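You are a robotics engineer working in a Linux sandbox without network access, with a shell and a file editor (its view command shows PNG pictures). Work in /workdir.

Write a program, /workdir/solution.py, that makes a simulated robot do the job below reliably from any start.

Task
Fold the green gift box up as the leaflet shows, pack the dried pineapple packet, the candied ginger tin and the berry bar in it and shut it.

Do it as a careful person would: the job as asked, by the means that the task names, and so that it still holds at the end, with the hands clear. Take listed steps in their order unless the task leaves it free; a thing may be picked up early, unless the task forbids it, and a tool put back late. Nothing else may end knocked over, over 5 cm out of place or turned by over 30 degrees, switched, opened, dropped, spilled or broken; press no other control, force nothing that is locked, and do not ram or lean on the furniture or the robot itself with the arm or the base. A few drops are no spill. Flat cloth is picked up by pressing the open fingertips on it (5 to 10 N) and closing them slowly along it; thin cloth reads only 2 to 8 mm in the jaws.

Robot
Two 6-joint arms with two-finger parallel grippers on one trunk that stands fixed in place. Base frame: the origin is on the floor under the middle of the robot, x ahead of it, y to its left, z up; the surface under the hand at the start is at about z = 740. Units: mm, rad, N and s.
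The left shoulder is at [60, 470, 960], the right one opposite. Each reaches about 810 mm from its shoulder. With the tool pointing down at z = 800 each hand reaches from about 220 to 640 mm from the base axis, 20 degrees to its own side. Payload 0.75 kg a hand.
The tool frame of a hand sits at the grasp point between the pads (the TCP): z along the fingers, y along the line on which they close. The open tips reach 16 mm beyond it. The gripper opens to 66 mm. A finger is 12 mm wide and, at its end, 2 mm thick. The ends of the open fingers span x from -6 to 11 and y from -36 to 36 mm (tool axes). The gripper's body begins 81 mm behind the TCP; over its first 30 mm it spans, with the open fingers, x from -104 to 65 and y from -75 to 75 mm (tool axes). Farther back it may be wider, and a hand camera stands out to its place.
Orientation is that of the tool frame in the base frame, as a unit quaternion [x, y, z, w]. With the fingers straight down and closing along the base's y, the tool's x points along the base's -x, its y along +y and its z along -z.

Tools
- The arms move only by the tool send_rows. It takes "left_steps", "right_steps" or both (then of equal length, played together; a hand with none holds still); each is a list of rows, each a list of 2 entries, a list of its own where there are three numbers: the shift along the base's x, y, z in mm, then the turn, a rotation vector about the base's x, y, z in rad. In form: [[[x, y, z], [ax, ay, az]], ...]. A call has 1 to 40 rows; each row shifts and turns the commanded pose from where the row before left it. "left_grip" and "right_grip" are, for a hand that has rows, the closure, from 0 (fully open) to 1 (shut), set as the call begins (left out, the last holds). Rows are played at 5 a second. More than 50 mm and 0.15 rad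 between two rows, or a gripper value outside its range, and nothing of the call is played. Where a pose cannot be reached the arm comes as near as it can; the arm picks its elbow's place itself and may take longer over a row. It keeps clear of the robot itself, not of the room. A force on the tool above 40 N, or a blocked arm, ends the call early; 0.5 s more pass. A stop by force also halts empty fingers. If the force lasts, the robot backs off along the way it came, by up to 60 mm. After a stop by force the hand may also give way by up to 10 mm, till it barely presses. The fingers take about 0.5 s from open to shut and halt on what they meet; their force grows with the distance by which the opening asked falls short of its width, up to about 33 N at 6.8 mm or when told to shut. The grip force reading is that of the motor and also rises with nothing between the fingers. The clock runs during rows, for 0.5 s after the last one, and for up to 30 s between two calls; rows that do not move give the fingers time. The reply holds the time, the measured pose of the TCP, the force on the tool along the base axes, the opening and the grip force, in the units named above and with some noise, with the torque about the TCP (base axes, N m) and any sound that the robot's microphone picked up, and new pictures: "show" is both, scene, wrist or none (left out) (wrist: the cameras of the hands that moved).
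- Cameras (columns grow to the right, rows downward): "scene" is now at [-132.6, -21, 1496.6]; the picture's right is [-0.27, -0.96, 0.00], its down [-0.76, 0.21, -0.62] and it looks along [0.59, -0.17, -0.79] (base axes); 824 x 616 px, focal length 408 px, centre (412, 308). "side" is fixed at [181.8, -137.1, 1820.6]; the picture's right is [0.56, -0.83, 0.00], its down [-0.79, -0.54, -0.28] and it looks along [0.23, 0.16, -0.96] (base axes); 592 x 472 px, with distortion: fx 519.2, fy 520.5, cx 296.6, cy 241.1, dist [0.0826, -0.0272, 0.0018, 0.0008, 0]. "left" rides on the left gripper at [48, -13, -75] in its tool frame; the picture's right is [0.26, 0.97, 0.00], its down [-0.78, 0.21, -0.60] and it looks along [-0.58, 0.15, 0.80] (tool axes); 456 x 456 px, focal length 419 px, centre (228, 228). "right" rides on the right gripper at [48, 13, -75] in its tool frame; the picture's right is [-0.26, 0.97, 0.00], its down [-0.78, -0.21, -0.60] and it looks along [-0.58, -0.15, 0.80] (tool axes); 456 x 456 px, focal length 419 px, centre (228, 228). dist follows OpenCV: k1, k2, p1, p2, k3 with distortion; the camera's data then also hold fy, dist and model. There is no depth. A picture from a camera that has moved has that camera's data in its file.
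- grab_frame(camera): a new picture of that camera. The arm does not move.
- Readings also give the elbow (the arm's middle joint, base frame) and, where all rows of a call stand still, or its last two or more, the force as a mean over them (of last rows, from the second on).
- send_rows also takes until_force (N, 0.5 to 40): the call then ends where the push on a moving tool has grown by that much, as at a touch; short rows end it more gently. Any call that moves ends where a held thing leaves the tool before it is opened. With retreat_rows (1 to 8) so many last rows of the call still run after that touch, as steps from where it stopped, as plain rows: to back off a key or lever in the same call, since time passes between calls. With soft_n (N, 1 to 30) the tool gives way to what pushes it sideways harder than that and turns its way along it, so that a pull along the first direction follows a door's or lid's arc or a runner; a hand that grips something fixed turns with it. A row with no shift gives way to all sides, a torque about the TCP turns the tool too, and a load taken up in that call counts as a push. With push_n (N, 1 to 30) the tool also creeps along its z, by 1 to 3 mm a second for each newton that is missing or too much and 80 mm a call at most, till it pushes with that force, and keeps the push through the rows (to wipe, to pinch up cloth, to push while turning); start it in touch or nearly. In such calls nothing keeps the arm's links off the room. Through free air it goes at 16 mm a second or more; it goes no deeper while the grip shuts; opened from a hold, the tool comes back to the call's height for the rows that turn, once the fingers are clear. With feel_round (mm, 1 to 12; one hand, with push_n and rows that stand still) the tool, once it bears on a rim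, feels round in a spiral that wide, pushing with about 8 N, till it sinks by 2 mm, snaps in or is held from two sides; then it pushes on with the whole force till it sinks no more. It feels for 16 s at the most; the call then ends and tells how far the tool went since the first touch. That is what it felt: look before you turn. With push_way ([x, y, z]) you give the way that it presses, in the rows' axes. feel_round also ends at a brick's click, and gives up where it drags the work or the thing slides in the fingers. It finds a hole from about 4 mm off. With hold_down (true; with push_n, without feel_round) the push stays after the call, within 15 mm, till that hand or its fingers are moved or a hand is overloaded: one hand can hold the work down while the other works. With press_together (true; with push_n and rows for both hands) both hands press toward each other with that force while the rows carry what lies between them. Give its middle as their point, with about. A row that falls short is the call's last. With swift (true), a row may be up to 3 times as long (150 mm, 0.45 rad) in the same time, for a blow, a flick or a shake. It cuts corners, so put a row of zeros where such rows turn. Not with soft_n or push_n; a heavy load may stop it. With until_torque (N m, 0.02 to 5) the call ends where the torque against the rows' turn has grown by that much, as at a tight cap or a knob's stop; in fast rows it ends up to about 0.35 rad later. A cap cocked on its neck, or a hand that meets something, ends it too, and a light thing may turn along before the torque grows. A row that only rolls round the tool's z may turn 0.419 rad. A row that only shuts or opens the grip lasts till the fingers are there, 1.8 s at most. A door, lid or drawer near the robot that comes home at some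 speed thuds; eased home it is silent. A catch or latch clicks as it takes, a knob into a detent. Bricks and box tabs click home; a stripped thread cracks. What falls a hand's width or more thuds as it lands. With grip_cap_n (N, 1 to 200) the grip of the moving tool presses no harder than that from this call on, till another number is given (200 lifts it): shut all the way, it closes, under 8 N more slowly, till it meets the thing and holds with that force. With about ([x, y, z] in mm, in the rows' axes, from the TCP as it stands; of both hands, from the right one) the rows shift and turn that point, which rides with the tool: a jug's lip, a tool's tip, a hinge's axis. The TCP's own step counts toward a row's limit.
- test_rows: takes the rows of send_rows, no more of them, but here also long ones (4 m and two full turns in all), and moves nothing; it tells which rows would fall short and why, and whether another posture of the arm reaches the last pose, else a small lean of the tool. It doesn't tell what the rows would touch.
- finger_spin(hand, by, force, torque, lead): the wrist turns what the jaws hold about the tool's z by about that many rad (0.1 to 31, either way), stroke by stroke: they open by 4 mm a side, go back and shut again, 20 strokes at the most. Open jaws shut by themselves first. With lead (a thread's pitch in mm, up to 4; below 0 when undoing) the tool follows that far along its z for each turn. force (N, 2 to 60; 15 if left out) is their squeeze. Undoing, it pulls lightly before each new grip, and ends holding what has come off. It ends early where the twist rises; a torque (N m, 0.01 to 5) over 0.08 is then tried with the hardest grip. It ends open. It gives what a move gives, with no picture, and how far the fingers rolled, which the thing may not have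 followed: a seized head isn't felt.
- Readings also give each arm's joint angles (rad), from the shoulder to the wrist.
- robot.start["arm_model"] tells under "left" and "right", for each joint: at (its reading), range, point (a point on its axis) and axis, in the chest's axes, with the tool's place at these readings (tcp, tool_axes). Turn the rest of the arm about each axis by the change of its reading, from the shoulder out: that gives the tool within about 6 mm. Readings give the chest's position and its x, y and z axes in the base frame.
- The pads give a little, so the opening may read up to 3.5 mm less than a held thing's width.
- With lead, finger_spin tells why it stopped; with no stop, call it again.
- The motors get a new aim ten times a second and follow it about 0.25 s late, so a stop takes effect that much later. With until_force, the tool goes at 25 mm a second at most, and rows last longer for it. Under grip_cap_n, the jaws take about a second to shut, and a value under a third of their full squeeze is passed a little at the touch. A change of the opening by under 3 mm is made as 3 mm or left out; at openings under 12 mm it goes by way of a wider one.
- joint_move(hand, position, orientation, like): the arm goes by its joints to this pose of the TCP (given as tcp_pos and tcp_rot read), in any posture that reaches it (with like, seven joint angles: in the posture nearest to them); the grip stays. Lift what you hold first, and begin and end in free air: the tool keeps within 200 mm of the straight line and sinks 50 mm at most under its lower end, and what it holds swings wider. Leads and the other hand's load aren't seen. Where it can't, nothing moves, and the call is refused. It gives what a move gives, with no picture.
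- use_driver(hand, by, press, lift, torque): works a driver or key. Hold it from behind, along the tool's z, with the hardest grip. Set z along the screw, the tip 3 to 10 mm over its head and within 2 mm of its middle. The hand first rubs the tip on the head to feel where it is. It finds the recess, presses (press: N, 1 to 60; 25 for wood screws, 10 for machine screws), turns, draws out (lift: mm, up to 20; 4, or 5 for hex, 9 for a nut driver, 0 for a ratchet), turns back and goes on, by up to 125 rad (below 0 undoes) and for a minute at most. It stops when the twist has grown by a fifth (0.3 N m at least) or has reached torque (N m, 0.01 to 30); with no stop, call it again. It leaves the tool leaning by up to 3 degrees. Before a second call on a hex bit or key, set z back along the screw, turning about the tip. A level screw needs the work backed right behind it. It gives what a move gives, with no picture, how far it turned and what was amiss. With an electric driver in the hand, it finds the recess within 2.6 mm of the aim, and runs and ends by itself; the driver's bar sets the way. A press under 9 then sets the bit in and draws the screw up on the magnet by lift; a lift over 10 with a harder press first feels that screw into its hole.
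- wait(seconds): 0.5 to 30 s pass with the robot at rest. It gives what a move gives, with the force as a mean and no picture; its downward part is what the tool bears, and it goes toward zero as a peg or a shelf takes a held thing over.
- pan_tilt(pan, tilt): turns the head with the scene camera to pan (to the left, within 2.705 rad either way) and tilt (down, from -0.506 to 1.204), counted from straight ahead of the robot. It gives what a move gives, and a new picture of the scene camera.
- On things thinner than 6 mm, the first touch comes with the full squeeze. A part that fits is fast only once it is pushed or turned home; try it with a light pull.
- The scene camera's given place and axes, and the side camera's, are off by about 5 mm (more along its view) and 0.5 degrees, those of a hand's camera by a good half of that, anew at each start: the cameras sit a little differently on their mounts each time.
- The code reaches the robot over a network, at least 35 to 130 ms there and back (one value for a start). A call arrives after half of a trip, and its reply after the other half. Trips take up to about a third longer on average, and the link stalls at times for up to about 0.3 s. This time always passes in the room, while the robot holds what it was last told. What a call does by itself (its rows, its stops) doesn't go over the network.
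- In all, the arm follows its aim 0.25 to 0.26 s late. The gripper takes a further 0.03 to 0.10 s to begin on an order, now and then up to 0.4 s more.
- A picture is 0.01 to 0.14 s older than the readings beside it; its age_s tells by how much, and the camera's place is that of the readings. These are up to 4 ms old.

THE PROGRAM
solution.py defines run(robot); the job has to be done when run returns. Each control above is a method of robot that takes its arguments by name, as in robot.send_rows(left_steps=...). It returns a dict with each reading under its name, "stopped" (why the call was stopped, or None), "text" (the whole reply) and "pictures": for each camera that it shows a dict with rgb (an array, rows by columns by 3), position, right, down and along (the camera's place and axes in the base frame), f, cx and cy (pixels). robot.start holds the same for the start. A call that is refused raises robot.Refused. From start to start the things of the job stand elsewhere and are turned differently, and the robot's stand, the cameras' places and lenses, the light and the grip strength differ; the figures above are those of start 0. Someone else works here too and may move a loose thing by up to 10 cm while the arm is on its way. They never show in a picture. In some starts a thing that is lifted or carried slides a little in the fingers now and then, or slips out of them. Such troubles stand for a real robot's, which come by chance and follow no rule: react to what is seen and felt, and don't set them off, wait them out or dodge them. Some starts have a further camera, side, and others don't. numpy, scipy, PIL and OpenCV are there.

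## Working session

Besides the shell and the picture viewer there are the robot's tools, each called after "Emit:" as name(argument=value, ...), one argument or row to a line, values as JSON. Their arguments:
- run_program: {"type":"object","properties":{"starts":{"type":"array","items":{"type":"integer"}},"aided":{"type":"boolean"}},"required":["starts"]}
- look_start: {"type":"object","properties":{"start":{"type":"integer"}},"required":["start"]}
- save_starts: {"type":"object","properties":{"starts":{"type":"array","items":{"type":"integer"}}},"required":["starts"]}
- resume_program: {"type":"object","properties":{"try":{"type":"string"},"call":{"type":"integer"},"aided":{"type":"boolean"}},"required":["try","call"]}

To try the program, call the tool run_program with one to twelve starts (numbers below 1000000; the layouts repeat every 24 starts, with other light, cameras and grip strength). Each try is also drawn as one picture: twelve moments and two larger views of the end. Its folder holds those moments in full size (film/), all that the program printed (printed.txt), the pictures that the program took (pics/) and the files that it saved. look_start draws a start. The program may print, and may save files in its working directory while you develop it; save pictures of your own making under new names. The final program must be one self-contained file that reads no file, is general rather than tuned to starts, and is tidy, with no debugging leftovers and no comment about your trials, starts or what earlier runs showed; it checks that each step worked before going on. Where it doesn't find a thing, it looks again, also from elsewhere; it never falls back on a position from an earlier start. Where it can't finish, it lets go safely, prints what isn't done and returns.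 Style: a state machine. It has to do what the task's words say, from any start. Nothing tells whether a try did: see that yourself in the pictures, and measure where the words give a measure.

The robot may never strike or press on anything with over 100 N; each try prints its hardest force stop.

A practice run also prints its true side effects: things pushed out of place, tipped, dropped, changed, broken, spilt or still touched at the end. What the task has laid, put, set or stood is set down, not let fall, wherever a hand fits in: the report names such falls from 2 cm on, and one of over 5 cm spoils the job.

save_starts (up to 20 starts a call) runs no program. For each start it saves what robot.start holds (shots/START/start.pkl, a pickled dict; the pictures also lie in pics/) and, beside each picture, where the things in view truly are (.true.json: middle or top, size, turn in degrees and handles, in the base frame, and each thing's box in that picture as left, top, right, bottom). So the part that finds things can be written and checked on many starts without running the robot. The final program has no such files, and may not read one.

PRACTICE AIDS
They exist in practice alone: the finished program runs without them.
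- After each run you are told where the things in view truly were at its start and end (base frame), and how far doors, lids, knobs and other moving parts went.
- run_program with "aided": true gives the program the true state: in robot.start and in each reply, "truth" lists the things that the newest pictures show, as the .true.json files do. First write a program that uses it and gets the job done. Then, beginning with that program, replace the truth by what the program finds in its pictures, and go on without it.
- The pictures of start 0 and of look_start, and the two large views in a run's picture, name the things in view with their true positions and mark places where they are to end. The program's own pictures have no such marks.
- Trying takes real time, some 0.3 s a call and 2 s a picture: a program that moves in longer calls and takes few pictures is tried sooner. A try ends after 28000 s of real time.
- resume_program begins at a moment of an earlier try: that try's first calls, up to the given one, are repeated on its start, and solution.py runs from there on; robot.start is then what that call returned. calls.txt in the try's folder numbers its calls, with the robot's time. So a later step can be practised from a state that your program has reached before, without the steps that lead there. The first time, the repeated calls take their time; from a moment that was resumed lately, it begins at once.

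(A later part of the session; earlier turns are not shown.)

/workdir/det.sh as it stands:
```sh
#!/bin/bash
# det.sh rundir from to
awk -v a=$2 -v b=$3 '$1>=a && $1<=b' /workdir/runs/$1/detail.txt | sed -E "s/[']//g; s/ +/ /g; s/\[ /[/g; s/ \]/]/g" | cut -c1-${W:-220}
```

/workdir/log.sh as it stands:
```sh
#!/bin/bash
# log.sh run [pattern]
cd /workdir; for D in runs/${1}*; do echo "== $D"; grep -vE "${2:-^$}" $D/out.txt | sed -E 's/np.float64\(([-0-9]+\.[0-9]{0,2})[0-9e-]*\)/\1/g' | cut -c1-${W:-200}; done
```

```bash
cd /workdir; cat src/49_lid.py src/50_job.py src/90_exp.py
```

```text
# ---------------------------------------------------------------- the lid

class Closer(Filler):
    """Folds the lid's flaps and shuts the box."""

    def raise_lid(self):
        """Swing the lid, which hangs out backward, upright with a finger behind it."""
        def behind(shape, off=0, x=60, force=0):
            angle = shape.angles["lid"]
            R = shape.tool(np.interp(angle, (-80, 0), (0, -5)), np.interp(angle, (-80, 0), (22, 28)))
            tip = shape.point(x, 170, -np.interp(angle, (-80, -40, 0), (19, 17, 8)) - off, "lid")
            return tip, R, force * shape.way(0, 0, 1, "lid")

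        up = self.box.bending({"lid": 15}, step=8)
        down = up[-1].bending({"lid": -15}, step=8)
        self.hold_wall(LEFT, 45, 8)
        self.reach(RIGHT, *behind(up[0], 6, 100)[:2], 0)
        self.stroke(RIGHT, [behind(up[0], 6, 80), behind(up[0], 6)] + [behind(shape, force=1.5) for shape in up], rest=4)
        self.stroke(RIGHT, [behind(shape) for shape in down] + [behind(down[-1], 5, x) for x in (80, 105)])
        self.box = self.box.bent({"lid": -11})
        self.leave(LEFT, 45)

    def bend_flap(self, name, panel, pinches, there, back):
        """Pinch a flap of the lid, take it through the keys there, let its crease set, and come back through the others."""
        there = self.box.bending(*there)
        back = there[-1].bending(*back)
        holder = self.swept(OTHER[name], [self.on_wall(self.box, OTHER[name], 45, 8)], 8)
        pinch = self.best_pinch(name, panel, pinches, there + back, holder)
        self.hold_wall(OTHER[name], 45, 8)
        self.take(name, self.box.pinch(panel, *pinch), 30)
        self.follow(name, panel, pinch, there)
        self.dwell(4)
        self.follow(name, panel, pinch, back)
        self.leave(name, 36)
        self.leave(OTHER[name], 45)

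    def fold_wing(self, name):
        g, wing = SIGN[name], name + " wing"
        pinches = [(107.5 * g, 170, (-g * np.cos(pitch * DEG), -np.sin(pitch * DEG)), 0, flip)
                   for pitch in (60, 70, 80, 90) for flip in (1, -1)]
        self.bend_flap(name, wing, pinches, [{"lid": 0}, {wing: 158}], [{wing: 92}])
        self.box = self.box.bent({"lid": -11, wing: 86})

    def fold_tuck(self):
        pinches = [(-42, 245, (slant, -1), 18, flip) for slant in (0, 0.15, 0.3, 0.5) for flip in (1, -1)]
        self.bend_flap(LEFT, "tuck", pinches, [{"lid": -10, "tuck": 30}, {"lid": -72, "tuck": 125}],
                       [{"lid": -45, "tuck": 85}, {"lid": -15, "tuck": 70}])

    def hold_rim(self, force=16, gap=7):
        """Press on the outer edge of the right wall, where the hand is clear of the closing lid."""
        R = self.box.tool(0, 45, 90)
        tip, load = self.box.point(86, 5, 51) + R[:, 2] * gap / 2, force * self.box.way(-0.22, 0, -1)
        self.reach(RIGHT, *backed((tip, R), 22), gap)
        self.slide(RIGHT, backed((tip, R), 6)[0])
        self.settle(RIGHT)
        self.stroke(RIGHT, [(tip, R, load * share) for share in (0, 0.3, 0.6, 1)], rest=2)

    def shut_lid(self, gap=38):
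        """Bring the lid down with the tuck between the open fingers: one bends the tuck in, the other pushes the lid."""
        def finger_at(point, side, elevation, gap):
            R = rot(self.box.way(1, 0) * (90 - elevation) * DEG) @ self.box.tool(180, 78) @ rz(np.pi)
            return point - side * R[:, 1] * np.sign(R[:, 1] @ self.box.way(0, -1)) * gap / 2, R

        def on_tuck(shape, off=0, force=0):
            lid, tuck = shape.angles["lid"], shape.angles["tuck"]
            elevation = min(180 - lid - np.arcsin(26 * np.sin(tuck * DEG) / gap) / DEG, np.interp(lid, (-10, 40), (70, 90)))
            return *finger_at(shape.point(15, 226.7, -1 - off, "tuck"), 1, elevation, gap), force * shape.way(0, 0, 1, "tuck")

        def on_lid(shape):
            lid = shape.angles["lid"]
            return (*finger_at(shape.point(15, 170, -1, "lid"), -1, np.interp(lid, (71, 90), (72, 80)), 62),
                    -UP * np.interp(lid, (73, 82, 92), (2, 3, 5)))

        self.hold_rim()
        self.reach(LEFT, *on_tuck(self.box, 16)[:2], gap)
        self.confirm_box()
        self.stroke(LEFT, [on_tuck(self.box, 8)])
        self.settle(LEFT)
        steps, first = [on_tuck(self.box, 3), on_tuck(self.box)], self.box.angles["tuck"]
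        for lid, tuck, force in ((25, first, 0.5), (45, first + 10, 1), (50, 95, 1.75), (52, 116, 2.5), (71, 116, 2.5)):
            shapes = self.box.bending({"lid": lid, "tuck": tuck}, step=5)[1:]
            steps, self.box = steps + [on_tuck(shape, 0, force) for shape in shapes], shapes[-1]
        self.stroke(LEFT, steps, rest=2)
        self.grip(LEFT, 62)
        self.stroke(LEFT, [on_lid(shape) for shape in self.box.bending({"lid": 92}, step=3)[1:]], rest=2)
        self.box = self.box.bent({"lid": 90, "tuck": 88})
        self.dwell(4)
        self.lift_off(LEFT, 50)
        self.stroke(RIGHT, unloaded([self.now(RIGHT), backed(self.now(RIGHT), 30)]))


# ---------------------------------------------------------------- the state machine

class Job(Closer):
    """Each state looks at the work, then either does one step and stays, or passes on to the state it returns."""

    VISITS = 9  # to one state, before the job is given up

    def __init__(self, robot):
        super().__init__(robot)
        self.locked = set()  # the side walls whose tabs are home

    def astray(self, stage, distance, turn):
        miss = self.stage(stage) - self.box.place
        return np.linalg.norm(miss[:2]) > distance or abs(wrap(miss[2])) > turn * DEG

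    def survey(self):
        """find the box, the goods and what else stands on the table"""
        for name in HANDS:
            self.synchronise(name)
        self.park(*HANDS)
        scene = self.see_blank()
        found = {name: find_good(scene, name, (450, 50), 330) for name in SIZE}
        self.goods = {name: place for name, (score, place) in found.items() if score > GOOD_SCORE}
        self.bench = Bench([scene], self.box.place, self.goods)
        views = [scene] + self.calibrate_arm(LEFT) + self.calibrate_arm(RIGHT)
        self.bench = Bench(views, self.box.place, self.goods)
        for name in SIZE:
            self.see_good(name)
        self.bench = Bench(views, self.box.place, self.goods)
        return self.align

    def align_step(self):
        """Clear the way or drag the blank on. Tells whether there was anything to do."""
        legs = self.route() if self.astray("flat", 12, 3) else [[self.box.place]]
        places = [place for leg in legs for place in leg]
        in_the_way = self.in_the_way(places)
        if in_the_way:
            self.make_room(in_the_way, places)
        elif len(places) > 1:
            self.drag_blank(legs[0])
        return bool(in_the_way) or len(places) > 1

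    def align(self):
        """bring the flat box to the work place"""
        self.park(*HANDS)
        self.see_blank()
        if self.align_step():
            return self.align
        for name in HANDS:
            self.calibrate_arm(name)
        return self.front_and_back

    def front_and_back(self):
        """fold the front and back walls up"""
        angles = self.look()
        if angles["front"] > 72 and angles["back"] > 62:
            return self.ears
        if angles["back"] < 40 and self.astray("flat", 25, 8):
            self.align_step()
        elif angles["back"] > 62:
            self.raise_front()
        elif angles[WING] < 17:
            self.scoop_wing()
        elif angles[WING] < 48:
            self.raise_wing()
        elif angles["front"] < 15:
            self.crease_front()
        else:
            self.raise_back()
        return self.front_and_back

    def next_ear(self):
        """The first ear that is not folded in yet."""
        ears = [(name, wall) for name in (RIGHT, LEFT) for wall in ("back", "front")]
        return next((ear for ear in ears if self.box.angles["%s %s ear" % ear] < 74), None)

    def ears(self):
        """fold the four ears in"""
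        self.look()
        if self.astray("walls", 22, 7):
            self.shift_by_front()
        elif self.next_ear():
            self.fold_ear(*self.next_ear())
        else:
            return self.sides
        return self.ears

    def sides(self):
        """fold the side walls over the ears"""
        angles = self.look()
        name = next((name for name in (RIGHT, LEFT) if name not in self.locked), None)
        if name is None:
            return self.fill
        clicks = self.clicks
        if angles[name + " top"] + angles[name + " inner"] > 150:
            self.press_side(name)
        elif self.astray("walls", 22, 7):
            self.shift_by_front()
        elif angles[name + " outer"] < 14:
            self.crease_side(name)
        else:
            self.fold_side(name)
        if self.clicks > clicks:
            self.locked.add(name)
        return self.sides

    def fill(self):
        """pack the goods"""
        self.look()
        name = next((name for name in SIZE if name not in self.packed), None)
        if name is None:
            return self.lid
        if self.astray("fill", 20, 8):
            self.shift_by_wall("fill")
        else:
            self.pack(name)
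        return self.fill

    def lid(self):
        """fold the lid's flaps and shut the box"""
        angles = self.look()
        if angles["lid"] > 84:
            return None
        if self.astray("lid", 14, 6):
            self.shift_by_wall("lid")
        elif angles["lid"] < -30:
            self.raise_lid()
        elif angles["right wing"] < 79:
            self.fold_wing(RIGHT)
        elif angles["left wing"] < 79:
            self.fold_wing(LEFT)
        elif angles["tuck"] < 50:
            self.fold_tuck()
        else:
            self.shut_lid()
        return self.lid

    def free_hands(self):
        """Let go of the card and draw both hands back."""
        for name in HANDS:
            try:
                if self.arms[name].tip()[2] < TABLE + 200:
                    self.leave(name, 35, max(22, self.arms[name].gap + 8))
                self.arms[name].carried = None
            except Failed:
                continue

    def run(self):
        state, visits = self.survey, collections.Counter()
        while state is not None:
            visits[state] += 1
            if visits[state] > 2 * self.VISITS:
                print("Not done: could not", state.__doc__)
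                return
            try:
                state = state()
            except Failed as trouble:
                print("Trying again:", trouble)
                self.free_hands()


# ---- experiment helpers
import traceback, os
TRUE={'front wall':'front','back wall':'back','lid':'lid','tuck flap':'tuck'}
SHORT={'front':'F','back':'B','lid':'Lid','tuck':'Tk'}
for s_ in HANDS:
    for a_,b_,c_ in (('front ear','front ear','FE'),('back ear','back ear','BE'),('outer wall','outer','O'),('wall top','top','T'),('inner wall','inner','I'),('lid wing','wing','W')):
        TRUE[s_+' '+a_]=s_+' '+b_;SHORT[s_+' '+b_]=s_[0]+c_
def angle_text(A): return ' '.join('%s=%.0f'%(SHORT[n],A[n]) for n in CREASES if abs(A.get(n,0))>1.5)
def truth_text(r):
    T=r.get('truth',[])
    return ' '.join(['~%d,%d,%d/%d/%d'%(*t['centre'],t['yaw'],t['tilt']) for t in T if t['name']=='green gift box']+[angle_text({TRUE[t['name'][15:]]:t['now'] for t in T if t['name'].startswith('green gift box') and 'now' in t})])
def good_name(n): return next((g for g,k in ((PACKET,'pineapple'),(TIN,'ginger'),(BAR,'berry')) if k in n),None)
class Spy:
    def __init__(s,robot): s.robot=robot; s.start=robot.start; s.Refused=robot.Refused; s.n=0; s.last=robot.start; s.keys=set(robot.start)|{'left_mean force','right_mean force'}; s.true={t['name']:t for t in robot.start.get('truth',[])}; s.job=None
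    def __getattr__(s,name):
        f=getattr(s.robot,name)
        def call(**k):
            r=f(**k); s.last=r; s.n+=1
            for t in r.get('truth',[]): s.true[t['name']]=t
            for line in r['text'].split('\n'):
                if line.split(':')[0] not in s.keys and 'joints allow' not in line and 'stops so far' not in line and name!='grab_frame': trace('   TEXT',s.n,line[:160])
            if name=='send_rows' and s.job is not None:
                j=s.job
                for h in HANDS:
                    if h+'_steps' in k:
                        a=j.arms[h];a.read(r);B=(lambda p:np.round(j.box.local(p)+(0,0,CARD/2),1)) if j.box is not None else np.round
                        print(s.n,[f.name for f in traceback.extract_stack()[:-1] if f.name not in('send','play','stroke','go','call','wrapped','run','exp','<module>')][-3:],h[0],B(a.tip(a.goal)),'is',B(a.tip()),'gap',a.gap,'F',np.round(rz(-j.box.place[2])@a.force) if j.box is not None else '',truth_text(r),file=j.detail,flush=True)
            return r
        return call
STEPS='scoop_wing raise_wing crease_front raise_back raise_front shift_by_front fold_ear crease_side fold_side press_side shift_by_wall pack raise_lid fold_wing fold_tuck shut_lid drag_blank make_room draw_nearer free_hands calibrate_arm'.split()
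def logged(n):
    def wrapped(s,*a,**k):
        trace('STEP',n,*[x for x in a if isinstance(x,str)],'call',s.robot.n);s.step=n+' '+' '.join(x for x in a if isinstance(x,str));s.stale=True
        try: return getattr(super(Lab,s),n)(*a,**k)
        except Failed as e:
            trace('FAILED',e,[f.name for f in traceback.extract_tb(e.__traceback__)][1:]);s.fails+=1
            if s.fails>s.max_fails: raise KeyboardInterrupt
            raise
    return wrapped
class Lab(Job):
    max_fails=3;until=None;use_truth=True
    def __init__(s,robot):
        _OUT[0]=open('out.txt','w');s.detail=open('detail.txt','w'); super().__init__(Spy(robot)); s.robot.job=s; s.shots=[]; s.gauge=None; s.step='';s.stale=True;s.fails=0;s.k=0
    def play(s,goals,gaps=None,*a,**k):
        if s.box is not None:
            for h,g in goals.items():
                o=s.arms[OTHER[h]];A=s.arms[h];gap=(gaps or {}).get(h,A.gap);os_=o.surface();th=s.things()
                w={'hands':min(min(A.clearance(q,gap,os_)) for q in g[::2]),'fixed':min(A.headroom(q) for q in g),'things':min(A.clearance(q,gap,th)[0] for q in g[::2])}
                w={n:round(x) for n,x in w.items() if x<5}
                if w: trace('   NEAR',s.robot.n+1,h,w)
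        super().play(goals,gaps,*a,**k)
    def true_place(s):
        t=s.robot.true['green gift box'];return vec(t['centre'][0],t['centre'][1],t['yaw']*DEG)
    def true_box(s):
        return Box(s.true_place()+s.gauge,{TRUE[n[15:]]:t['now'] for n,t in s.robot.true.items() if n.startswith('green gift box') and 'now' in t})
    def true_goods(s):
        return {good_name(n):np.r_[np.array(t['centre'][:2])+s.gauge[:2],t['centre'][2],t.get('yaw',0),t.get('tilt',0)] for n,t in s.robot.true.items() if good_name(n) and 'centre' in t}
    def see_blank(s):
        v=super().see_blank()
        if 'green gift box' in s.robot.true:
            s.gauge=s.box.place-s.true_place();s.gauge[2]=wrap(s.gauge[2]);trace('blank',s.box.place[:2],round(s.box.place[2]/DEG,1),'gauge',s.gauge[:2],round(s.gauge[2]/DEG,1))
        return v
    def align(s):
        if s.box is not None and s.gauge is not None: s.keep()
        return super().align()
    def see_good(s,name):
        p=super().see_good(name);trace('  good',name,p[:2],round(p[2]/DEG),'true',s.true_goods().get(name) if s.gauge is not None else '');return p
    def record(s,kind,pics):
        s.shots.append(dict(kind=kind,step=s.step,n=s.robot.n,pics=pics,true=dict(s.robot.true),gauge=s.gauge,guess=(s.box.place,s.box.angles),arms={h:dict(a.__dict__) for h,a in s.arms.items()},goods=dict(s.goods),packed=dict(s.packed)))
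    def look(s):
        if not s.stale: return s.box.angles
        for h in HANDS: s.travel(h,s.parked(h));
        for h in HANDS: s.travel(h,s.parked(h),OPEN,rest=3)
        pics={c:s.robot.grab_frame(camera=c)['pictures'][c] for c in ('scene',LEFT,RIGHT)}
        s.record('look',pics);s.box=s.true_box();s.stale=False
        trace('LOOK',s.box.place[:2],round(s.box.place[2]/DEG),angle_text(s.box.angles),*['%s:%s'%(g[:3],np.round(np.r_[to_local(p[:2],s.box.place),p[2:]])) for g,p in s.true_goods().items() if g in s.packed])
        s.keep()
        if s.until and s.until(s): raise KeyboardInterrupt
        return s.box.angles
    def confirm_box(s):
        s.record('confirm',{'scene':s.robot.grab_frame(camera='scene')['pictures']['scene']})
        d=s.true_place()+s.gauge-s.box.place
        if np.linalg.norm(d[:2])>10 or abs(wrap(d[2]))>6*DEG: raise Failed('the box has moved %s'%d)
    def keep(s):
        d={k:v for k,v in s.__dict__.items() if k in('goods','packed','gauge','locked','clicks')}
        pickle.dump(dict(d=d,arms={h:dict(a.__dict__) for h,a in s.arms.items()},box=(s.box.place,s.box.angles),n=s.robot.n,true=s.robot.true),open('state_%d.pkl'%s.robot.n,'wb'))
        if not os.path.exists('bench.pkl'): pickle.dump(s.bench.__dict__,open('bench.pkl','wb'))
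    def load(s,run,n):
        d=pickle.load(open('/workdir/runs/%s/state_%d.pkl'%(run,n),'rb'));s.__dict__.update(d['d']);s.box=Box(*d['box']);s.robot.n=d['n'];s.robot.true=d['true'];s.stale=False
        s.bench=Bench.__new__(Bench);s.bench.__dict__.update(pickle.load(open('/workdir/runs/%s/bench.pkl'%run,'rb')))
        for h in HANDS: s.arms[h].__dict__.update(d['arms'][h])
    def run_from(s,state):
        s.survey=state;s.run()
    def snap(s,tag,cams=('scene',)):
        for c in cams:
            p=s.robot.grab_frame(camera=c)['pictures'][c];im=p['rgb'][...,::-1]
            if c in('scene','side'):
                u,v=np.int32(View(p).project(s.box.point(0,30,30)));im=cv2.copyMakeBorder(im,200,200,200,200,0)[v+200-114:v+200+114,u+200-114:u+200+114];im=cv2.resize(im,None,fx=2,fy=2,interpolation=cv2.INTER_CUBIC)
            cv2.imwrite('s%02d_%s.png'%(s.k,tag),cv2.convertScaleAbs(im,alpha=1.35));s.k+=1
for n_ in STEPS: setattr(Lab,n_,logged(n_))
def run(robot):
    if 'left' not in robot.start.get('pictures',{}) or 'right' not in robot.start['pictures']:
        st=pickle.load(open('/workdir/shots/12/start.pkl','rb'));robot.start.update({k:v for k,v in st.items() if k not in robot.start or k=='pictures'})
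    s=Lab(robot);t0=time.time()
    try: exp(s)
    except (Exception,KeyboardInterrupt):
        e=sys.exc_info();trace('ABORT',repr(e[1])[:200],[(f.name,f.lineno) for f in traceback.extract_tb(e[2])][1:] if e[0] is not KeyboardInterrupt else '')
    trace('END calls',s.robot.n,'real',round(time.time()-t0),'cpu',round(time.process_time()))
    pickle.dump(s.shots,open('shots.pkl','wb'))
```

```bash
cd /workdir; W=150 ./log.sh 076_start12 'calib|good|pinch|take|drag'; W=150 ./log.sh 076_start2/ 'calib|good|pinch|drag' | head -70
```

```text
== runs/076_start12
blank [373.6   14.66] -112.4 gauge [ 5.6  10.66] -0.4
blank [373.54  14.73] -112.3 gauge [ 5.54 10.73] -0.3
blank [373.59  14.69] -112.3 gauge [ 5.59 10.69] -0.3
blank [373.57  14.7 ] -112.3 gauge [ 5.57 10.7 ] -0.3
blank [397.53 -58.65] -93.7 gauge [ 5.53 10.35] -0.7
blank [397.6  -62.29] -92.0 gauge [ 5.6  10.71] -1.0
blank [397.58 -62.36] -92.0 gauge [ 5.58 10.64] -1.0
blank [397.63 -62.27] -92.0 gauge [ 5.63 10.73] -1.0
LOOK [397.63 -62.27] -92 
STEP scoop_wing call 81
LOOK [398.63 -61.27] -92 rW=9
STEP scoop_wing call 98
LOOK [398.63 -61.27] -91 rW=46
STEP raise_wing call 115
   NEAR 119 right {'things': 2}
   NEAR 120 right {'things': 2}
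LOOK [398.63 -60.27] -91 rW=74
STEP crease_front call 130
LOOK [395.63 -58.27] -92 F=30 rW=73
STEP raise_back call 152
LOOK [384.63 -57.27] -98 F=23 B=24 Lid=-2 rW=73
LOOK [394.63 -63.27] -94 F=23 B=24 Lid=-2 rW=73
STEP raise_back call 194
LOOK [390.63 -63.27] -96 F=23 B=75 Lid=-84 rW=74
STEP raise_front call 220
LOOK [397.63 -64.27] -92 F=84 B=74 Lid=-84 rW=74
STEP shift_by_front call 235
LOOK [385.63  -5.27] -90 F=84 B=73 Lid=-84 rW=74
STEP fold_ear right back call 257
LOOK [385.63  -5.27] -90 F=84 B=75 Lid=-84 rBE=89 rW=73
STEP fold_ear right front call 283
LOOK [386.63  -5.27] -90 F=84 B=74 Lid=-84 rFE=89 rBE=89 rW=73
STEP fold_ear left back call 307
LOOK [385.63  -5.27] -90 F=84 B=75 Lid=-84 lBE=89 rFE=89 rBE=89 rW=73
STEP fold_ear left front call 331
LOOK [387.63  -5.27] -91 F=85 B=75 Lid=-84 lFE=89 lBE=89 rFE=89 rBE=89 rW=73
STEP crease_side right call 354
LOOK [388.63  -4.27] -91 F=85 B=74 Lid=-84 lFE=89 lBE=89 rFE=88 rBE=89 rW=73 rO=24
STEP fold_side right call 374
   TEXT 395 heard: click
LOOK [390.63  -7.27] -90 F=88 B=91 Lid=-84 lFE=89 lBE=88 rFE=89 rBE=89 rW=73 rO=89 rT=89 rI=90
STEP crease_side left call 408
LOOK [392.63  -9.27] -90 F=91 B=91 Lid=-84 lFE=88 lBE=88 lO=24 rFE=89 rBE=89 rW=73 rO=90 rT=89 rI=91
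STEP fold_side left call 428
   TEXT 450 stopped in row 3 (left hand): the held thing left the tool; the commanded pose is now the measured one
   TEXT 455 heard: click
LOOK [391.63 -13.27] -91 F=91 B=90 Lid=-84 lFE=89 lBE=89 lO=90 lT=90 lI=89 rFE=89 rBE=89 rW=73 rO=90 rT=87 rI=92
STEP shift_by_wall fill call 464
LOOK [400.63  24.73] -151 F=91 B=90 Lid=-84 lFE=89 lBE=89 lO=90 lT=90 lI=90 rFE=89 rBE=89 rW=73 rO=90 rT=86 rI=93
STEP pack pineapple packet call 482
   TEXT 493 stopped in row 5 (left hand): the held thing left the tool; the commanded pose is now the measured one
FAILED a move fell short: stopped in row 5 (left hand): the held thing left the tool; the commanded pose is now the measured one ['pack', 'pick', 'str
STEP free_hands call 494
LOOK [400.63  24.73] -151 F=91 B=90 Lid=-84 lFE=89 lBE=89 lO=90 lT=90 lI=90 rFE=89 rBE=89 rW=73 rO=90 rT=86 rI=93
STEP pack pineapple packet call 502
LOOK [400.63  24.73] -151 F=91 B=90 Lid=-84 lFE=89 lBE=89 lO=90 lT=90 lI=90 rFE=89 rBE=89 rW=73 rO=90 rT=86 rI=93 pin:[-40.  -2. 755.  30.   0.]
STEP pack ginger tin call 534
LOOK [400.63  24.73] -151 F=91 B=90 Lid=-84 lFE=89 lBE=89 lO=90 lT=90 lI=90 rFE=89 rBE=89 rW=73 rO=90 rT=86 rI=93 pin:[-40.  -2. 755.  30.   0.] gin:[
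STEP pack berry bar call 567
   TEXT 581 stopped in row 5 (left hand): the held thing left the tool; the commanded pose is now the measured one
FAILED a move fell short: stopped in row 5 (left hand): the held thing left the tool; the commanded pose is now the measured one ['pack', 'pick', 'str
STEP free_hands call 582
LOOK [400.63  24.73] -151 F=91 B=90 Lid=-84 lFE=89 lBE=89 lO=90 lT=90 lI=90 rFE=89 rBE=89 rW=73 rO=90 rT=86 rI=93 pin:[-40.  -2. 755.  30.   0.] gin:[
STEP pack berry bar call 590
LOOK [409.63  30.73] -152 F=91 B=90 Lid=-84 lFE=89 lBE=89 lO=90 lT=90 lI=90 rFE=89 rBE=89 rW=73 rO=90 rT=86 rI=93 pin:[-51.  -0. 755.  26.   0.] gin:[
STEP shift_by_wall lid call 619
LOOK [374.63  53.73] -91 F=91 B=90 Lid=-84 lFE=89 lBE=89 lO=90 lT=90 lI=90 rFE=89 rBE=89 rW=73 rO=90 rT=85 rI=94 pin:[-51.  -1. 755.  88.   0.] gin:[ 
STEP raise_lid call 640
LOOK [374.63  52.73] -91 F=90 B=91 Lid=-2 lFE=89 lBE=89 lO=90 lT=90 lI=90 rFE=89 rBE=89 rW=73 rO=90 rT=85 rI=94 pin:[-51.   0. 755.  87.   0.] gin:[ 5
STEP fold_wing right call 658
LOOK [374.63  51.73] -92 F=90 B=90 Lid=-3 Tk=-11 lFE=89 lBE=89 lO=90 lT=89 lI=90 rFE=89 rBE=89 rW=88 rO=90 rT=85 rI=94 pin:[-51.  -1. 755.  86.   0.] 
STEP fold_wing left call 693
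LOOK [374.63  52.73] -91 F=90 B=90 Lid=-4 Tk=-12 lFE=89 lBE=89 lW=85 lO=90 lT=89 lI=90 rFE=89 rBE=89 rW=88 rO=90 rT=85 rI=94 pin:[-50.  -1. 755.  87. 
STEP fold_tuck call 720
LOOK [373.63  53.73] -91 F=90 B=90 Lid=-14 Tk=69 lFE=89 lBE=89 lW=85 lO=89 lT=89 lI=90 rFE=89 rBE=89 rW=88 rO=90 rT=84 rI=95 pin:[-51.   0. 755.  87. 
STEP shut_lid call 750
LOOK [373.63  53.73] -91 F=91 B=91 Lid=34 Tk=58 lFE=89 lBE=89 lW=85 lO=90 lT=89 lI=90 rFE=89 rBE=90 rW=88 rO=90 rT=96 rI=83 pin:[-50.  -1. 755.  87.  
STEP shut_lid call 772
LOOK [372.63  52.73] -92 F=89 B=91 Lid=92 Tk=88 lFE=89 lBE=89 lW=89 lO=90 lT=89 lI=90 rFE=89 rBE=89 rW=89 rO=90 rT=97 rI=82 pin:[-51.  -1. 755.  87.  
END calls 798 real 839 cpu 49
== runs/076_start2/bench.pkl
== runs/076_start2/calls.txt
== runs/076_start2/detail.txt
== runs/076_start2/film
== runs/076_start2/film.png
== runs/076_start2/out.txt
== runs/076_start2/pics
== runs/076_start2/printed.txt
== runs/076_start2/shots.pkl
== runs/076_start2/solution.py
== runs/076_start2/state_116.pkl
== runs/076_start2/state_143.pkl
== runs/076_start2/state_164.pkl
== runs/076_start2/state_188.pkl
== runs/076_start2/state_198.pkl
== runs/076_start2/state_214.pkl
== runs/076_start2/state_230.pkl
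== runs/076_start2/state_240.pkl
== runs/076_start2/state_256.pkl
== runs/076_start2/state_266.pkl
== runs/076_start2/state_282.pkl
== runs/076_start2/state_292.pkl
== runs/076_start2/state_30.pkl
== runs/076_start2/state_308.pkl
== runs/076_start2/state_318.pkl
== runs/076_start2/state_334.pkl
== runs/076_start2/state_350.pkl
== runs/076_start2/state_43.pkl
== runs/076_start2/state_55.pkl
== runs/076_start2/state_81.pkl
== runs/076_start2/state_98.pklgrep: runs/076_start2/bench.pkl/out.txt: Not a directory
grep: runs/076_start2/calls.txt/out.txt: Not a directory
grep: runs/076_start2/detail.txt/out.txt: Not a directory
grep: runs/076_start2/film/out.txt: No such file or directory
grep: runs/076_start2/film.png/out.txt: Not a directory
grep: runs/076_start2/out.txt/out.txt: Not a directory
grep: runs/076_start2/pics/out.txt: No such file or directory
grep: runs/076_start2/printed.txt/out.txt: Not a directory
grep: runs/076_start2/shots.pkl/out.txt: Not a directory
grep: runs/076_start2/solution.py/out.txt: Not a directory
grep: runs/076_start2/state_116.pkl/out.txt: Not a directory
grep: runs/076_start2/state_143.pkl/out.txt: Not a directory
grep: runs/076_start2/state_164.pkl/out.txt: Not a directory
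grep: runs/076_start2/state_188.pkl/out.txt: Not a directory
grep: runs/076_start2/state_198.pkl/out.txt: Not a directory
grep: runs/076_start2/state_214.pkl/out.txt: Not a directory
grep: runs/076_start2/state_230.pkl/out.txt: Not a directory
grep: runs/076_start2/state_240.pkl/out.txt: Not a directory
grep: runs/076_start2/state_256.pkl/out.txt: Not a directory
grep: runs/076_start2/state_266.pkl/out.txt: Not a directory
grep: runs/076_start2/state_282.pkl/out.txt: Not a directory
grep: runs/076_start2/state_292.pkl/out.txt: Not a directory
grep: runs/076_start2/state_30.pkl/out.txt: Not a directory
grep: runs/076_start2/state_308.pkl/out.txt: Not a directory
grep: runs/076_start2/state_318.pkl/out.txt: Not a directory
grep: runs/076_start2/state_334.pkl/out.txt: Not a directory
grep: runs/076_start2/state_350.pkl/out.txt: Not a directory
grep: runs/076_start2/state_43.pkl/out.txt: Not a directory
grep: runs/076_start2/state_55.pkl/out.txt: Not a directory
grep: runs/076_start2/state_81.pkl/out.txt: Not a directory
grep: runs/076_start2/state_98.pkl/out.txt: Not a directory
```

```bash
cd /workdir; cat > log.sh <<'E'
#!/bin/bash
# log.sh run [pattern]   (run may end with $ for an exact name)
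cd /workdir; P="${1%\$}"; [ "$P" = "$1" ] && L=$(ls -d runs/${P}*) || L=runs/$P
for D in $L; do echo "== $D"; grep -vE "${2:-^$}" $D/out.txt | sed -E 's/np.float64\(([-0-9]+\.[0-9]{0,2})[0-9e-]*\)/\1/g' | cut -c1-${W:-200}; done
E
W=150 ./log.sh '076_start2$' 'calib|good|pinch|drag|blank|take'; W=150 ./log.sh '076_start9$' 'calib|good|pinch|drag|blank|take'
```

```text
== runs/076_start2
LOOK [388.76 -91.96] -88 
STEP scoop_wing call 81
LOOK [388.76 -90.96] -88 rW=8
STEP scoop_wing call 98
LOOK [389.76 -90.96] -87 rW=50
STEP crease_front call 116
   NEAR 122 right {'things': 2}
   NEAR 129 right {'things': 2}
LOOK [388.76 -81.96] -87 F=29 rW=50
STEP raise_back call 143
   NEAR 149 right {'things': 3}
LOOK [378.76 -82.96] -94 F=26 B=18 rW=50
STEP raise_back call 164
LOOK [363.76 -80.96] -102 F=26 B=23 rW=50
LOOK [344.76 -68.96] -107 F=26 B=21 Lid=-2 rW=50
LOOK [356.76 -73.96] -103 F=26 B=21 Lid=-2 rW=50
LOOK [372.76 -80.96] -99 F=26 B=21 Lid=-2 rW=50
LOOK [344.76 -71.96] -101 F=26 B=21 Lid=-2 rW=50
LOOK [361.76 -75.96] -99 F=26 B=21 Lid=-2 rW=50
LOOK [337.76 -89.96] -99 F=26 B=21 Lid=-2 rW=50
LOOK [353.76 -86.96] -97 F=26 B=22 Lid=-2 rW=49
LOOK [341.76 -74.96] -100 F=26 B=21 Lid=-2 rW=49
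LOOK [359.76 -79.96] -98 F=26 B=21 Lid=-3 rW=49
LOOK [338.76 -92.96] -100 F=26 B=21 Lid=-2 rW=49
LOOK [355.76 -90.96] -98 F=26 B=22 Lid=-2 rW=49
LOOK [383.76 -84.96] -94 F=26 B=22 Lid=-2 rW=49
STEP raise_back call 350
END calls 369 real 460 cpu 72
== runs/076_start9
LOOK [398.4  -81.89] -90 
STEP scoop_wing call 117
LOOK [399.4  -81.89] -89 rW=33
STEP raise_wing call 134
LOOK [400.4  -81.89] -89 rW=77
STEP crease_front call 149
   TEXT 162 stopped in row 10 (right hand): the held thing left the tool; the commanded pose is now the measured one
FAILED a move fell short: stopped in row 10 (right hand): the held thing left the tool; the commanded pose is now the measured one ['crease_front', 'f
STEP free_hands call 163
LOOK [402.4  -81.89] -88 F=2 rW=77
STEP crease_front call 176
LOOK [400.4  -75.89] -88 F=20 rW=76
STEP raise_back call 203
LOOK [358.4  -61.89] -92 F=19 B=8 Lid=9 rW=74
LOOK [391.4  -73.89] -91 F=19 B=9 Lid=9 rW=74
STEP raise_back call 245
LOOK [341.4  -59.89] -94 F=19 B=12 rW=73
LOOK [395.4  -75.89] -90 F=19 B=11 rW=73
STEP raise_back call 285
LOOK [348.4  -65.89] -93 F=19 B=18 Lid=-6 rW=77
LOOK [392.4  -74.89] -90 F=19 B=16 Lid=-8 rW=76
STEP raise_back call 327
LOOK [340.4  -66.89] -91 F=18 B=20 Lid=-16 rW=76
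LOOK [358.4  -69.89] -88 F=18 B=19 Lid=-17 rW=76
LOOK [389.4  -74.89] -87 F=18 B=19 Lid=-18 rW=76
STEP raise_back call 379
LOOK [322.4  -79.89] -82 F=18 B=23 Lid=-16 rW=73
LOOK [336.4  -77.89] -81 F=18 B=22 Lid=-17 rW=73
LOOK [346.4  -75.89] -81 F=18 B=22 Lid=-17 rW=73
LOOK [356.4  -74.89] -80 F=18 B=22 Lid=-18 rW=73
END calls 464 real 575 cpu 84
```

View /workdir/runs/076_start12/film.png

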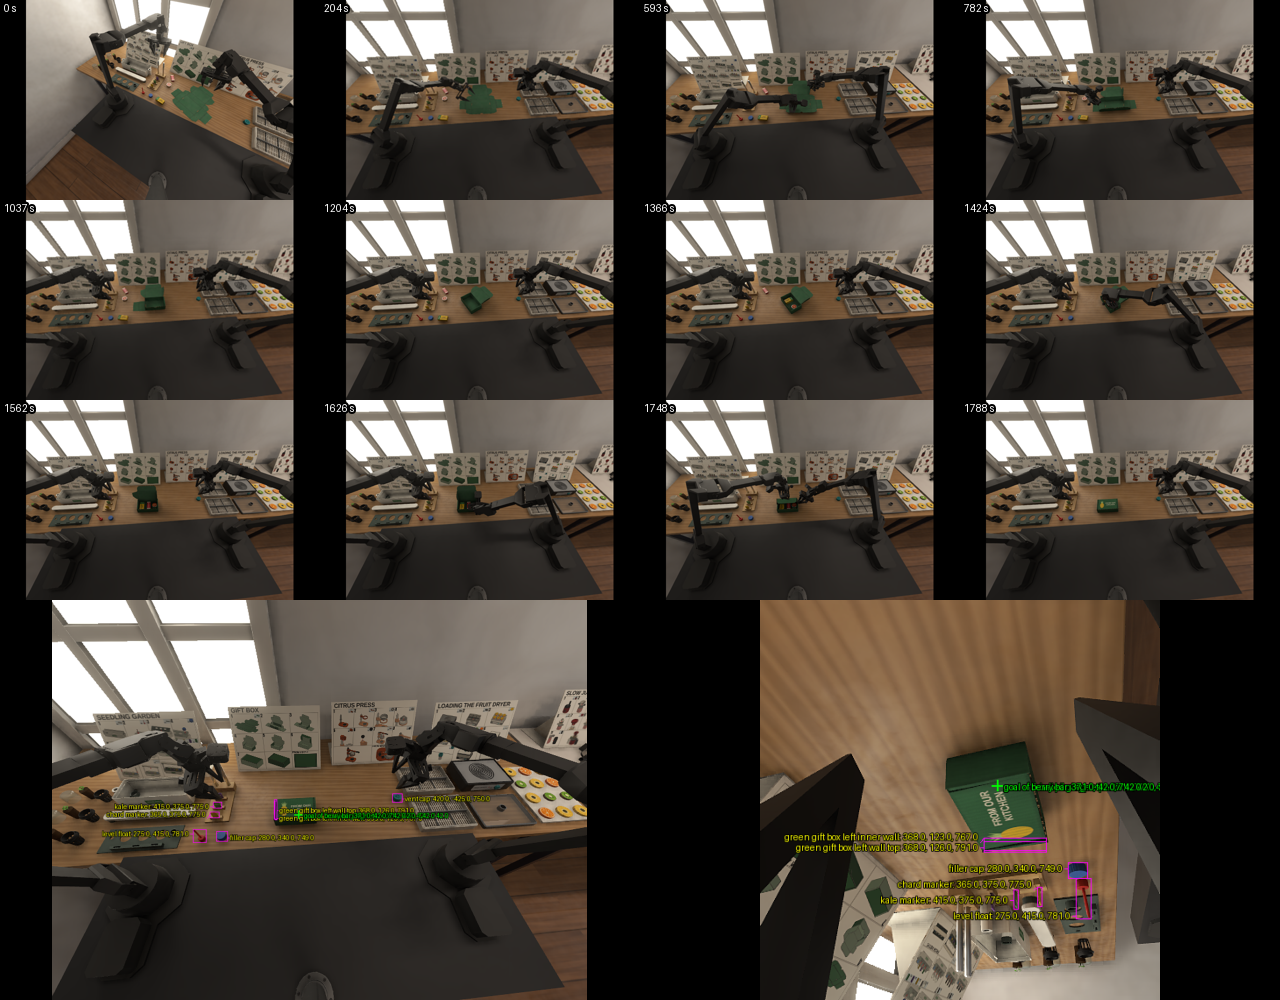

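```bash
cd /workdir; export W=200; ./det.sh 076_start2 143 165; echo; ./det.sh 076_start9 203 222; echo; ./det.sh 076_start12 152 172; echo;  ./det.sh 076_start12 194 215
```

```text
144 [press_on, reach, travel] l [-65. -25. 25.3] is [-64.3 -27.2 23.1] gap 0.0 F [-5. -1. 1.] ~386,-81,741/-88/0 F=29
146 [raise_back, hold_down, press_on] l [-65. -25. 3.3] is [-64.5 -27.2 2.] gap 0.0 F [6. 4. 18.] ~386,-81,741/-88/0 F=29
147 [take, reach, travel] r [109. 137.7 39.6] is [108.5 137.8 40.4] gap 24.4 F [2. -4. 2.] ~385,-81,741/-88/0 F=29 rW=50
149 [raise_back, take, slide] r [85.8 137.9 12.1] is [85.4 137.9 12.3] gap 24.4 F [1. -4. 3.] ~385,-81,741/-88/0 F=29 rW=50
150 [raise_back, take, grip] r [85.8 137.9 12.1] is [84.8 138.5 12.6] gap 1.1 F [1. -3. 1.] ~386,-81,741/-88/0 F=29 rW=50
151 [_run_code, front_and_back, raise_back] r [85.8 35.1 36.1] is [120.4 69.3 41.1] gap 1.3 F [11. 12. 6.] ~359,-87,741/-103/0 F=26 B=15 Lid=17 rW=50
153 [front_and_back, raise_back, follow] r [85.8 76.8 74.3] is [96.7 81.2 69.5] gap 2.2 F [6. -3. -2.] ~372,-80,742/-95/1 F=26 B=47 Lid=-8 rW=48
154 [front_and_back, raise_back, leave] r [85.8 76.8 74.3] is [95.7 82.2 69.8] gap 2.4 F [5. -2. -1.] ~373,-80,742/-94/1 F=26 B=47 Lid=-8 rW=48
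155 [raise_back, leave, grip] r [85.8 76.8 74.3] is [97.1 82.1 69.2] gap 21.8 F [1. -1. 0.] ~372,-81,741/-95/0 F=26 B=29 rW=58
156 [raise_back, leave, slide] r [111.6 66.3 103.] is [109.7 68.6 104.2] gap 21.8 F [-2. 3. -3.] ~372,-81,741/-95/0 F=26 B=18 rW=50
157 [front_and_back, raise_back, lift_off] l [-65. -25. 25.3] is [-64.2 -26.2 24.3] gap 0.0 F [0. -0. -2.] ~376,-82,755/-95/15 F=26 B=18 rW=50
158 [front_and_back, look, travel] l [-348.3 -59.3 254.7] is [-347.1 -59.9 253.7] gap 0.0 F [3. 3. 0.] ~376,-82,757/-95/18 F=26 B=18 rW=50
159 [front_and_back, look, travel] r [213.5 -83.6 257.9] is [214.5 -82.5 258.9] gap 21.8 F [-1. 3. 0.] ~376,-82,757/-95/18 F=26
160 [front_and_back, look, travel] l [-348.3 -59.3 254.7] is [-347.6 -60.5 253.3] gap 65.8 F [1. 2. 1.] ~376,-82,757/-95/18 F=26
161 [front_and_back, look, travel] r [213.5 -83.6 257.9] is [214.6 -83. 258.4] gap 66.0 F [-0. 2. -0.] ~376,-82,757/-95/18 F=26
165 [press_on, reach, travel] l [-65. -25. 24.2] is [-65.3 -27.5 23.] gap 0.0 F [-4. -2. 1.] ~376,-82,755/-95/16 F=26 B=18

204 [press_on, reach, travel] l [-65. -25. 26.1] is [-53.3 -17.6 48.3] gap 0.0 F [-5. -2. 0.] ~390,-76,741/-88/0 F=20
206 [raise_back, hold_down, press_on] l [-65. -25. 4.1] is [-64.9 -30.5 2.9] gap 0.0 F [2. 1. 5.] ~390,-76,741/-88/0 F=20
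207 [take, reach, travel] r [88.6 138.1 49.5] is [88.5 141.5 50.4] gap 24.2 F [3. -5. 1.] ~389,-76,741/-89/0 F=20 rW=76
209 [raise_back, take, slide] r [80. 138. 14.6] is [79.7 138.4 15.2] gap 24.2 F [2. -3. 0.] ~389,-76,741/-89/0 F=20 rW=76
210 [raise_back, take, settle] r [80. 138. 14.6] is [79.2 137.8 14.5] gap 24.2 F [3. -5. 1.] ~389,-76,741/-89/0 F=20 rW=76
211 [raise_back, take, settle] r [80. 138. 14.6] is [80.1 136.1 14.5] gap 24.2 F [-2. 3. -2.] ~389,-76,741/-89/0 F=20 rW=76
212 [raise_back, take, settle] r [80. 138. 14.6] is [79.9 137.6 15.7] gap 24.2 F [-2. 5. -2.] ~389,-76,741/-89/0 F=20 rW=76
213 [raise_back, take, settle] r [80. 138. 14.6] is [79.2 140.8 15.8] gap 24.2 F [0. -2. 1.] ~389,-76,741/-89/0 F=20 rW=76
214 [raise_back, take, settle] r [80. 138. 14.6] is [80.6 138.5 13.1] gap 24.2 F [3. -5. 0.] ~389,-76,741/-89/0 F=20 rW=76
215 [raise_back, take, grip] r [80. 138. 14.6] is [81.9 139.3 13.] gap 0.8 F [2. -2. 1.] ~390,-75,741/-88/0 F=20 rW=76
216 [_run_code, front_and_back, raise_back] r [80. 34.4 39.] is [92.8 47.8 38.4] gap 0.8 F [2. 5. 5.] ~334,-63,741/-100/0 F=19 B=8 Lid=26 rW=72
218 [front_and_back, raise_back, follow] r [80. 75.8 77.1] is [72.1 66.2 68.9] gap 1.2 F [1. -8. -4.] ~348,-61,747/-92/4 F=19 B=29 Lid=12 lFE=3 lBE=2 lO=4 rW=70
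219 [front_and_back, raise_back, leave] r [80. 75.8 77.1] is [72. 66.6 69.2] gap 1.2 F [1. -6. -3.] ~349,-62,747/-92/4 F=19 B=29 Lid=12 lFE=3 lBE=2 lO=4 rW=70
220 [raise_back, leave, grip] r [80. 75.8 77.1] is [82.3 77.9 71.6] gap 21.8 F [-0. -1. 0.] ~348,-61,741/-92/0 F=19 B=8 Lid=9 rW=74
221 [raise_back, leave, slide] r [89.6 62.5 113.6] is [90.4 65.1 111.6] gap 21.8 F [-2. 4. -2.] ~348,-61,741/-92/0 F=19 B=8 Lid=9 rW=74
222 [front_and_back, raise_back, lift_off] l [-65. -25. 26.1] is [-55.1 -16.9 46.6] gap 0.0 F [4. 2. -2.] ~348,-62,745/-92/5 F=19 B=8 Lid=9 rW=74

153 [press_on, reach, travel] l [-65. -25. 25.3] is [-63.8 -25.3 26.] gap 0.0 F [-3. -1. 1.] ~390,-69,741/-91/0 F=30
155 [raise_back, hold_down, press_on] l [-65. -25. 3.3] is [-64.5 -25. 2.3] gap 0.0 F [5. 5. 17.] ~390,-69,741/-91/0 F=30
156 [take, reach, travel] r [91. 138.1 48.7] is [89.9 137.4 50.5] gap 23.8 F [2. -3. 0.] ~390,-69,741/-91/0 F=30 rW=73
158 [raise_back, take, slide] r [80.7 138. 14.2] is [80.8 138.4 15.3] gap 23.8 F [2. -4. 1.] ~390,-69,741/-91/0 F=30 rW=73
159 [raise_back, take, settle] r [80.7 138. 14.2] is [80. 137.5 13.9] gap 23.8 F [2. -5. 0.] ~390,-69,741/-91/0 F=30 rW=73
160 [raise_back, take, settle] r [80.7 138. 14.2] is [81.4 138.6 14.2] gap 23.8 F [2. -4. 1.] ~390,-69,741/-91/0 F=30 rW=73
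161 [raise_back, take, settle] r [80.7 138. 14.2] is [81.3 137.2 14.3] gap 23.8 F [-1. 2. -2.] ~390,-69,741/-91/0 F=30 rW=73
162 [raise_back, take, settle] r [80.7 138. 14.2] is [79.5 138.9 14.7] gap 23.8 F [-2. 4. -2.] ~389,-69,741/-91/0 F=30 rW=73
163 [raise_back, take, settle] r [80.7 138. 14.2] is [80.7 136.8 14.] gap 23.8 F [-2. 3. -2.] ~389,-68,741/-91/0 F=30 rW=73
164 [raise_back, take, grip] r [80.7 138. 14.2] is [80.6 136.6 14.3] gap 0.8 F [-2. 3. -1.] ~389,-68,741/-91/0 F=30 rW=73
165 [_run_code, front_and_back, raise_back] r [80.7 34.4 38.8] is [108.5 78.3 53.1] gap 1.0 F [10. 17. 12.] ~368,-71,741/-103/0 F=23 B=32 Lid=-8 rW=70
167 [front_and_back, raise_back, follow] r [80.7 75.8 76.9] is [89.4 79.3 72.4] gap 0.8 F [4. -2. -2.] ~378,-67,742/-97/1 F=23 B=52 Lid=-14 rW=72
168 [front_and_back, raise_back, leave] r [80.7 75.8 76.9] is [89.2 79.6 72.7] gap 0.8 F [4. -2. -1.] ~378,-67,742/-97/1 F=23 B=52 Lid=-14 rW=72
169 [raise_back, leave, grip] r [80.7 75.8 76.9] is [89.3 79.7 72.6] gap 21.8 F [-1. 0. 1.] ~378,-67,741/-97/0 F=23 B=24 Lid=-2 rW=73
170 [raise_back, leave, slide] r [92.2 62.7 112.9] is [91.8 63.2 112.3] gap 21.8 F [-2. 2. -1.] ~378,-67,741/-97/0 F=23 B=24 Lid=-2 rW=73
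171 [front_and_back, raise_back, lift_off] l [-65. -25. 25.3] is [-63.8 -24. 27.2] gap 0.0 F [2. 2. -3.] ~379,-68,741/-97/0 F=23 B=24 Lid=-2 rW=73
172 [front_and_back, look, travel] l [-321.7 -93. 257.3] is [-321.2 -92.5 257.5] gap 0.0 F [2. 2. 0.] ~379,-68,741/-97/0 F=23 B=24 Lid=-2 rW=73

195 [press_on, reach, travel] l [-65. -25. 24.2] is [-65.1 -23.9 26.4] gap 0.0 F [-4. -3. 2.] ~389,-74,741/-93/0 F=23 B=24 Lid=-2
197 [raise_back, hold_down, press_on] l [-65. -25. 2.2] is [-66.4 -25.7 0.6] gap 0.0 F [5. 4. 17.] ~389,-74,741/-93/0 F=23 B=24 Lid=-2
198 [take, reach, travel] r [91. 113.4 79.6] is [90.9 113.1 77.1] gap 23.8 F [1. -3. 1.] ~389,-74,741/-93/0 F=23 B=24 Lid=-2 rW=73
200 [raise_back, take, slide] r [80.7 126.1 47.5] is [80.3 125.3 47.] gap 23.8 F [1. -3. 1.] ~389,-74,741/-93/0 F=23 B=24 Lid=-2 rW=73
201 [raise_back, take, settle] r [80.7 126.1 47.5] is [79.5 126.4 47.3] gap 23.8 F [-2. 3. -2.] ~389,-74,741/-93/0 F=23 B=24 Lid=-2 rW=73
202 [raise_back, take, settle] r [80.7 126.1 47.5] is [79.8 125.3 47.1] gap 23.8 F [-1. 3. -3.] ~389,-74,741/-93/0 F=23 B=24 Lid=-2 rW=73
203 [raise_back, take, settle] r [80.7 126.1 47.5] is [81.3 126. 48.] gap 23.8 F [-1. 0. -2.] ~389,-74,741/-93/0 F=23 B=24 Lid=-2 rW=73
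204 [raise_back, take, settle] r [80.7 126.1 47.5] is [81.4 128.7 49.1] gap 23.8 F [1. -2. 1.] ~389,-74,741/-93/0 F=23 B=24 Lid=-2 rW=73
205 [raise_back, take, settle] r [80.7 126.1 47.5] is [80.3 125.2 47.] gap 23.8 F [0. 1. 1.] ~389,-74,741/-93/0 F=23 B=24 Lid=-2 rW=73
206 [raise_back, take, grip] r [80.7 126.1 47.5] is [80.4 124.8 46.5] gap 0.8 F [-1. 0. 2.] ~389,-74,741/-93/0 F=23 B=23 Lid=-2 rW=73
207 [_run_code, front_and_back, raise_back] r [80.7 34.4 38.8] is [84.1 41.2 46.2] gap 1.2 F [10. -5. 25.] ~384,-75,741/-95/0 F=23 B=140 Lid=-140 lBE=-6 rBE=-6 rW=73
209 [front_and_back, raise_back, follow] r [80.7 75.8 76.9] is [82.3 75.9 73.6] gap 1.2 F [1. -1. -2.] ~385,-74,744/-95/2 F=23 B=94 Lid=-88 lO=2 rW=71
210 [front_and_back, raise_back, leave] r [80.7 75.8 76.9] is [82.1 76.1 73.7] gap 1.2 F [2. -1. -1.] ~385,-74,744/-95/2 F=23 B=94 Lid=-88 lO=2 rW=71
211 [raise_back, leave, grip] r [80.7 75.8 76.9] is [80.3 76.8 74.7] gap 22.0 F [1. -2. 0.] ~385,-74,741/-95/0 F=23 B=75 Lid=-84 rW=74
212 [raise_back, leave, slide] r [92.2 62.7 112.9] is [92.3 62.2 112.] gap 22.0 F [-2. 2. -1.] ~385,-74,741/-95/0 F=23 B=75 Lid=-84 rW=74
213 [front_and_back, raise_back, lift_off] l [-65. -25. 24.2] is [-67.1 -25.5 22.2] gap 0.0 F [3. 1. -2.] ~385,-74,741/-95/0 F=23 B=75 Lid=-84 rW=74
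214 [front_and_back, look, travel] l [-323.3 -103.5 257.3] is [-321.7 -101.8 256.7] gap 0.0 F [3. 3. 1.] ~385,-74,741/-95/0 F=23 B=75 Lid=-84 rW=74
215 [front_and_back, look, travel] r [231.5 -63.9 254.3] is [228.9 -64.1 255.] gap 22.0 F [-3. 2. 0.] ~385,-74,741/-95/0 
```

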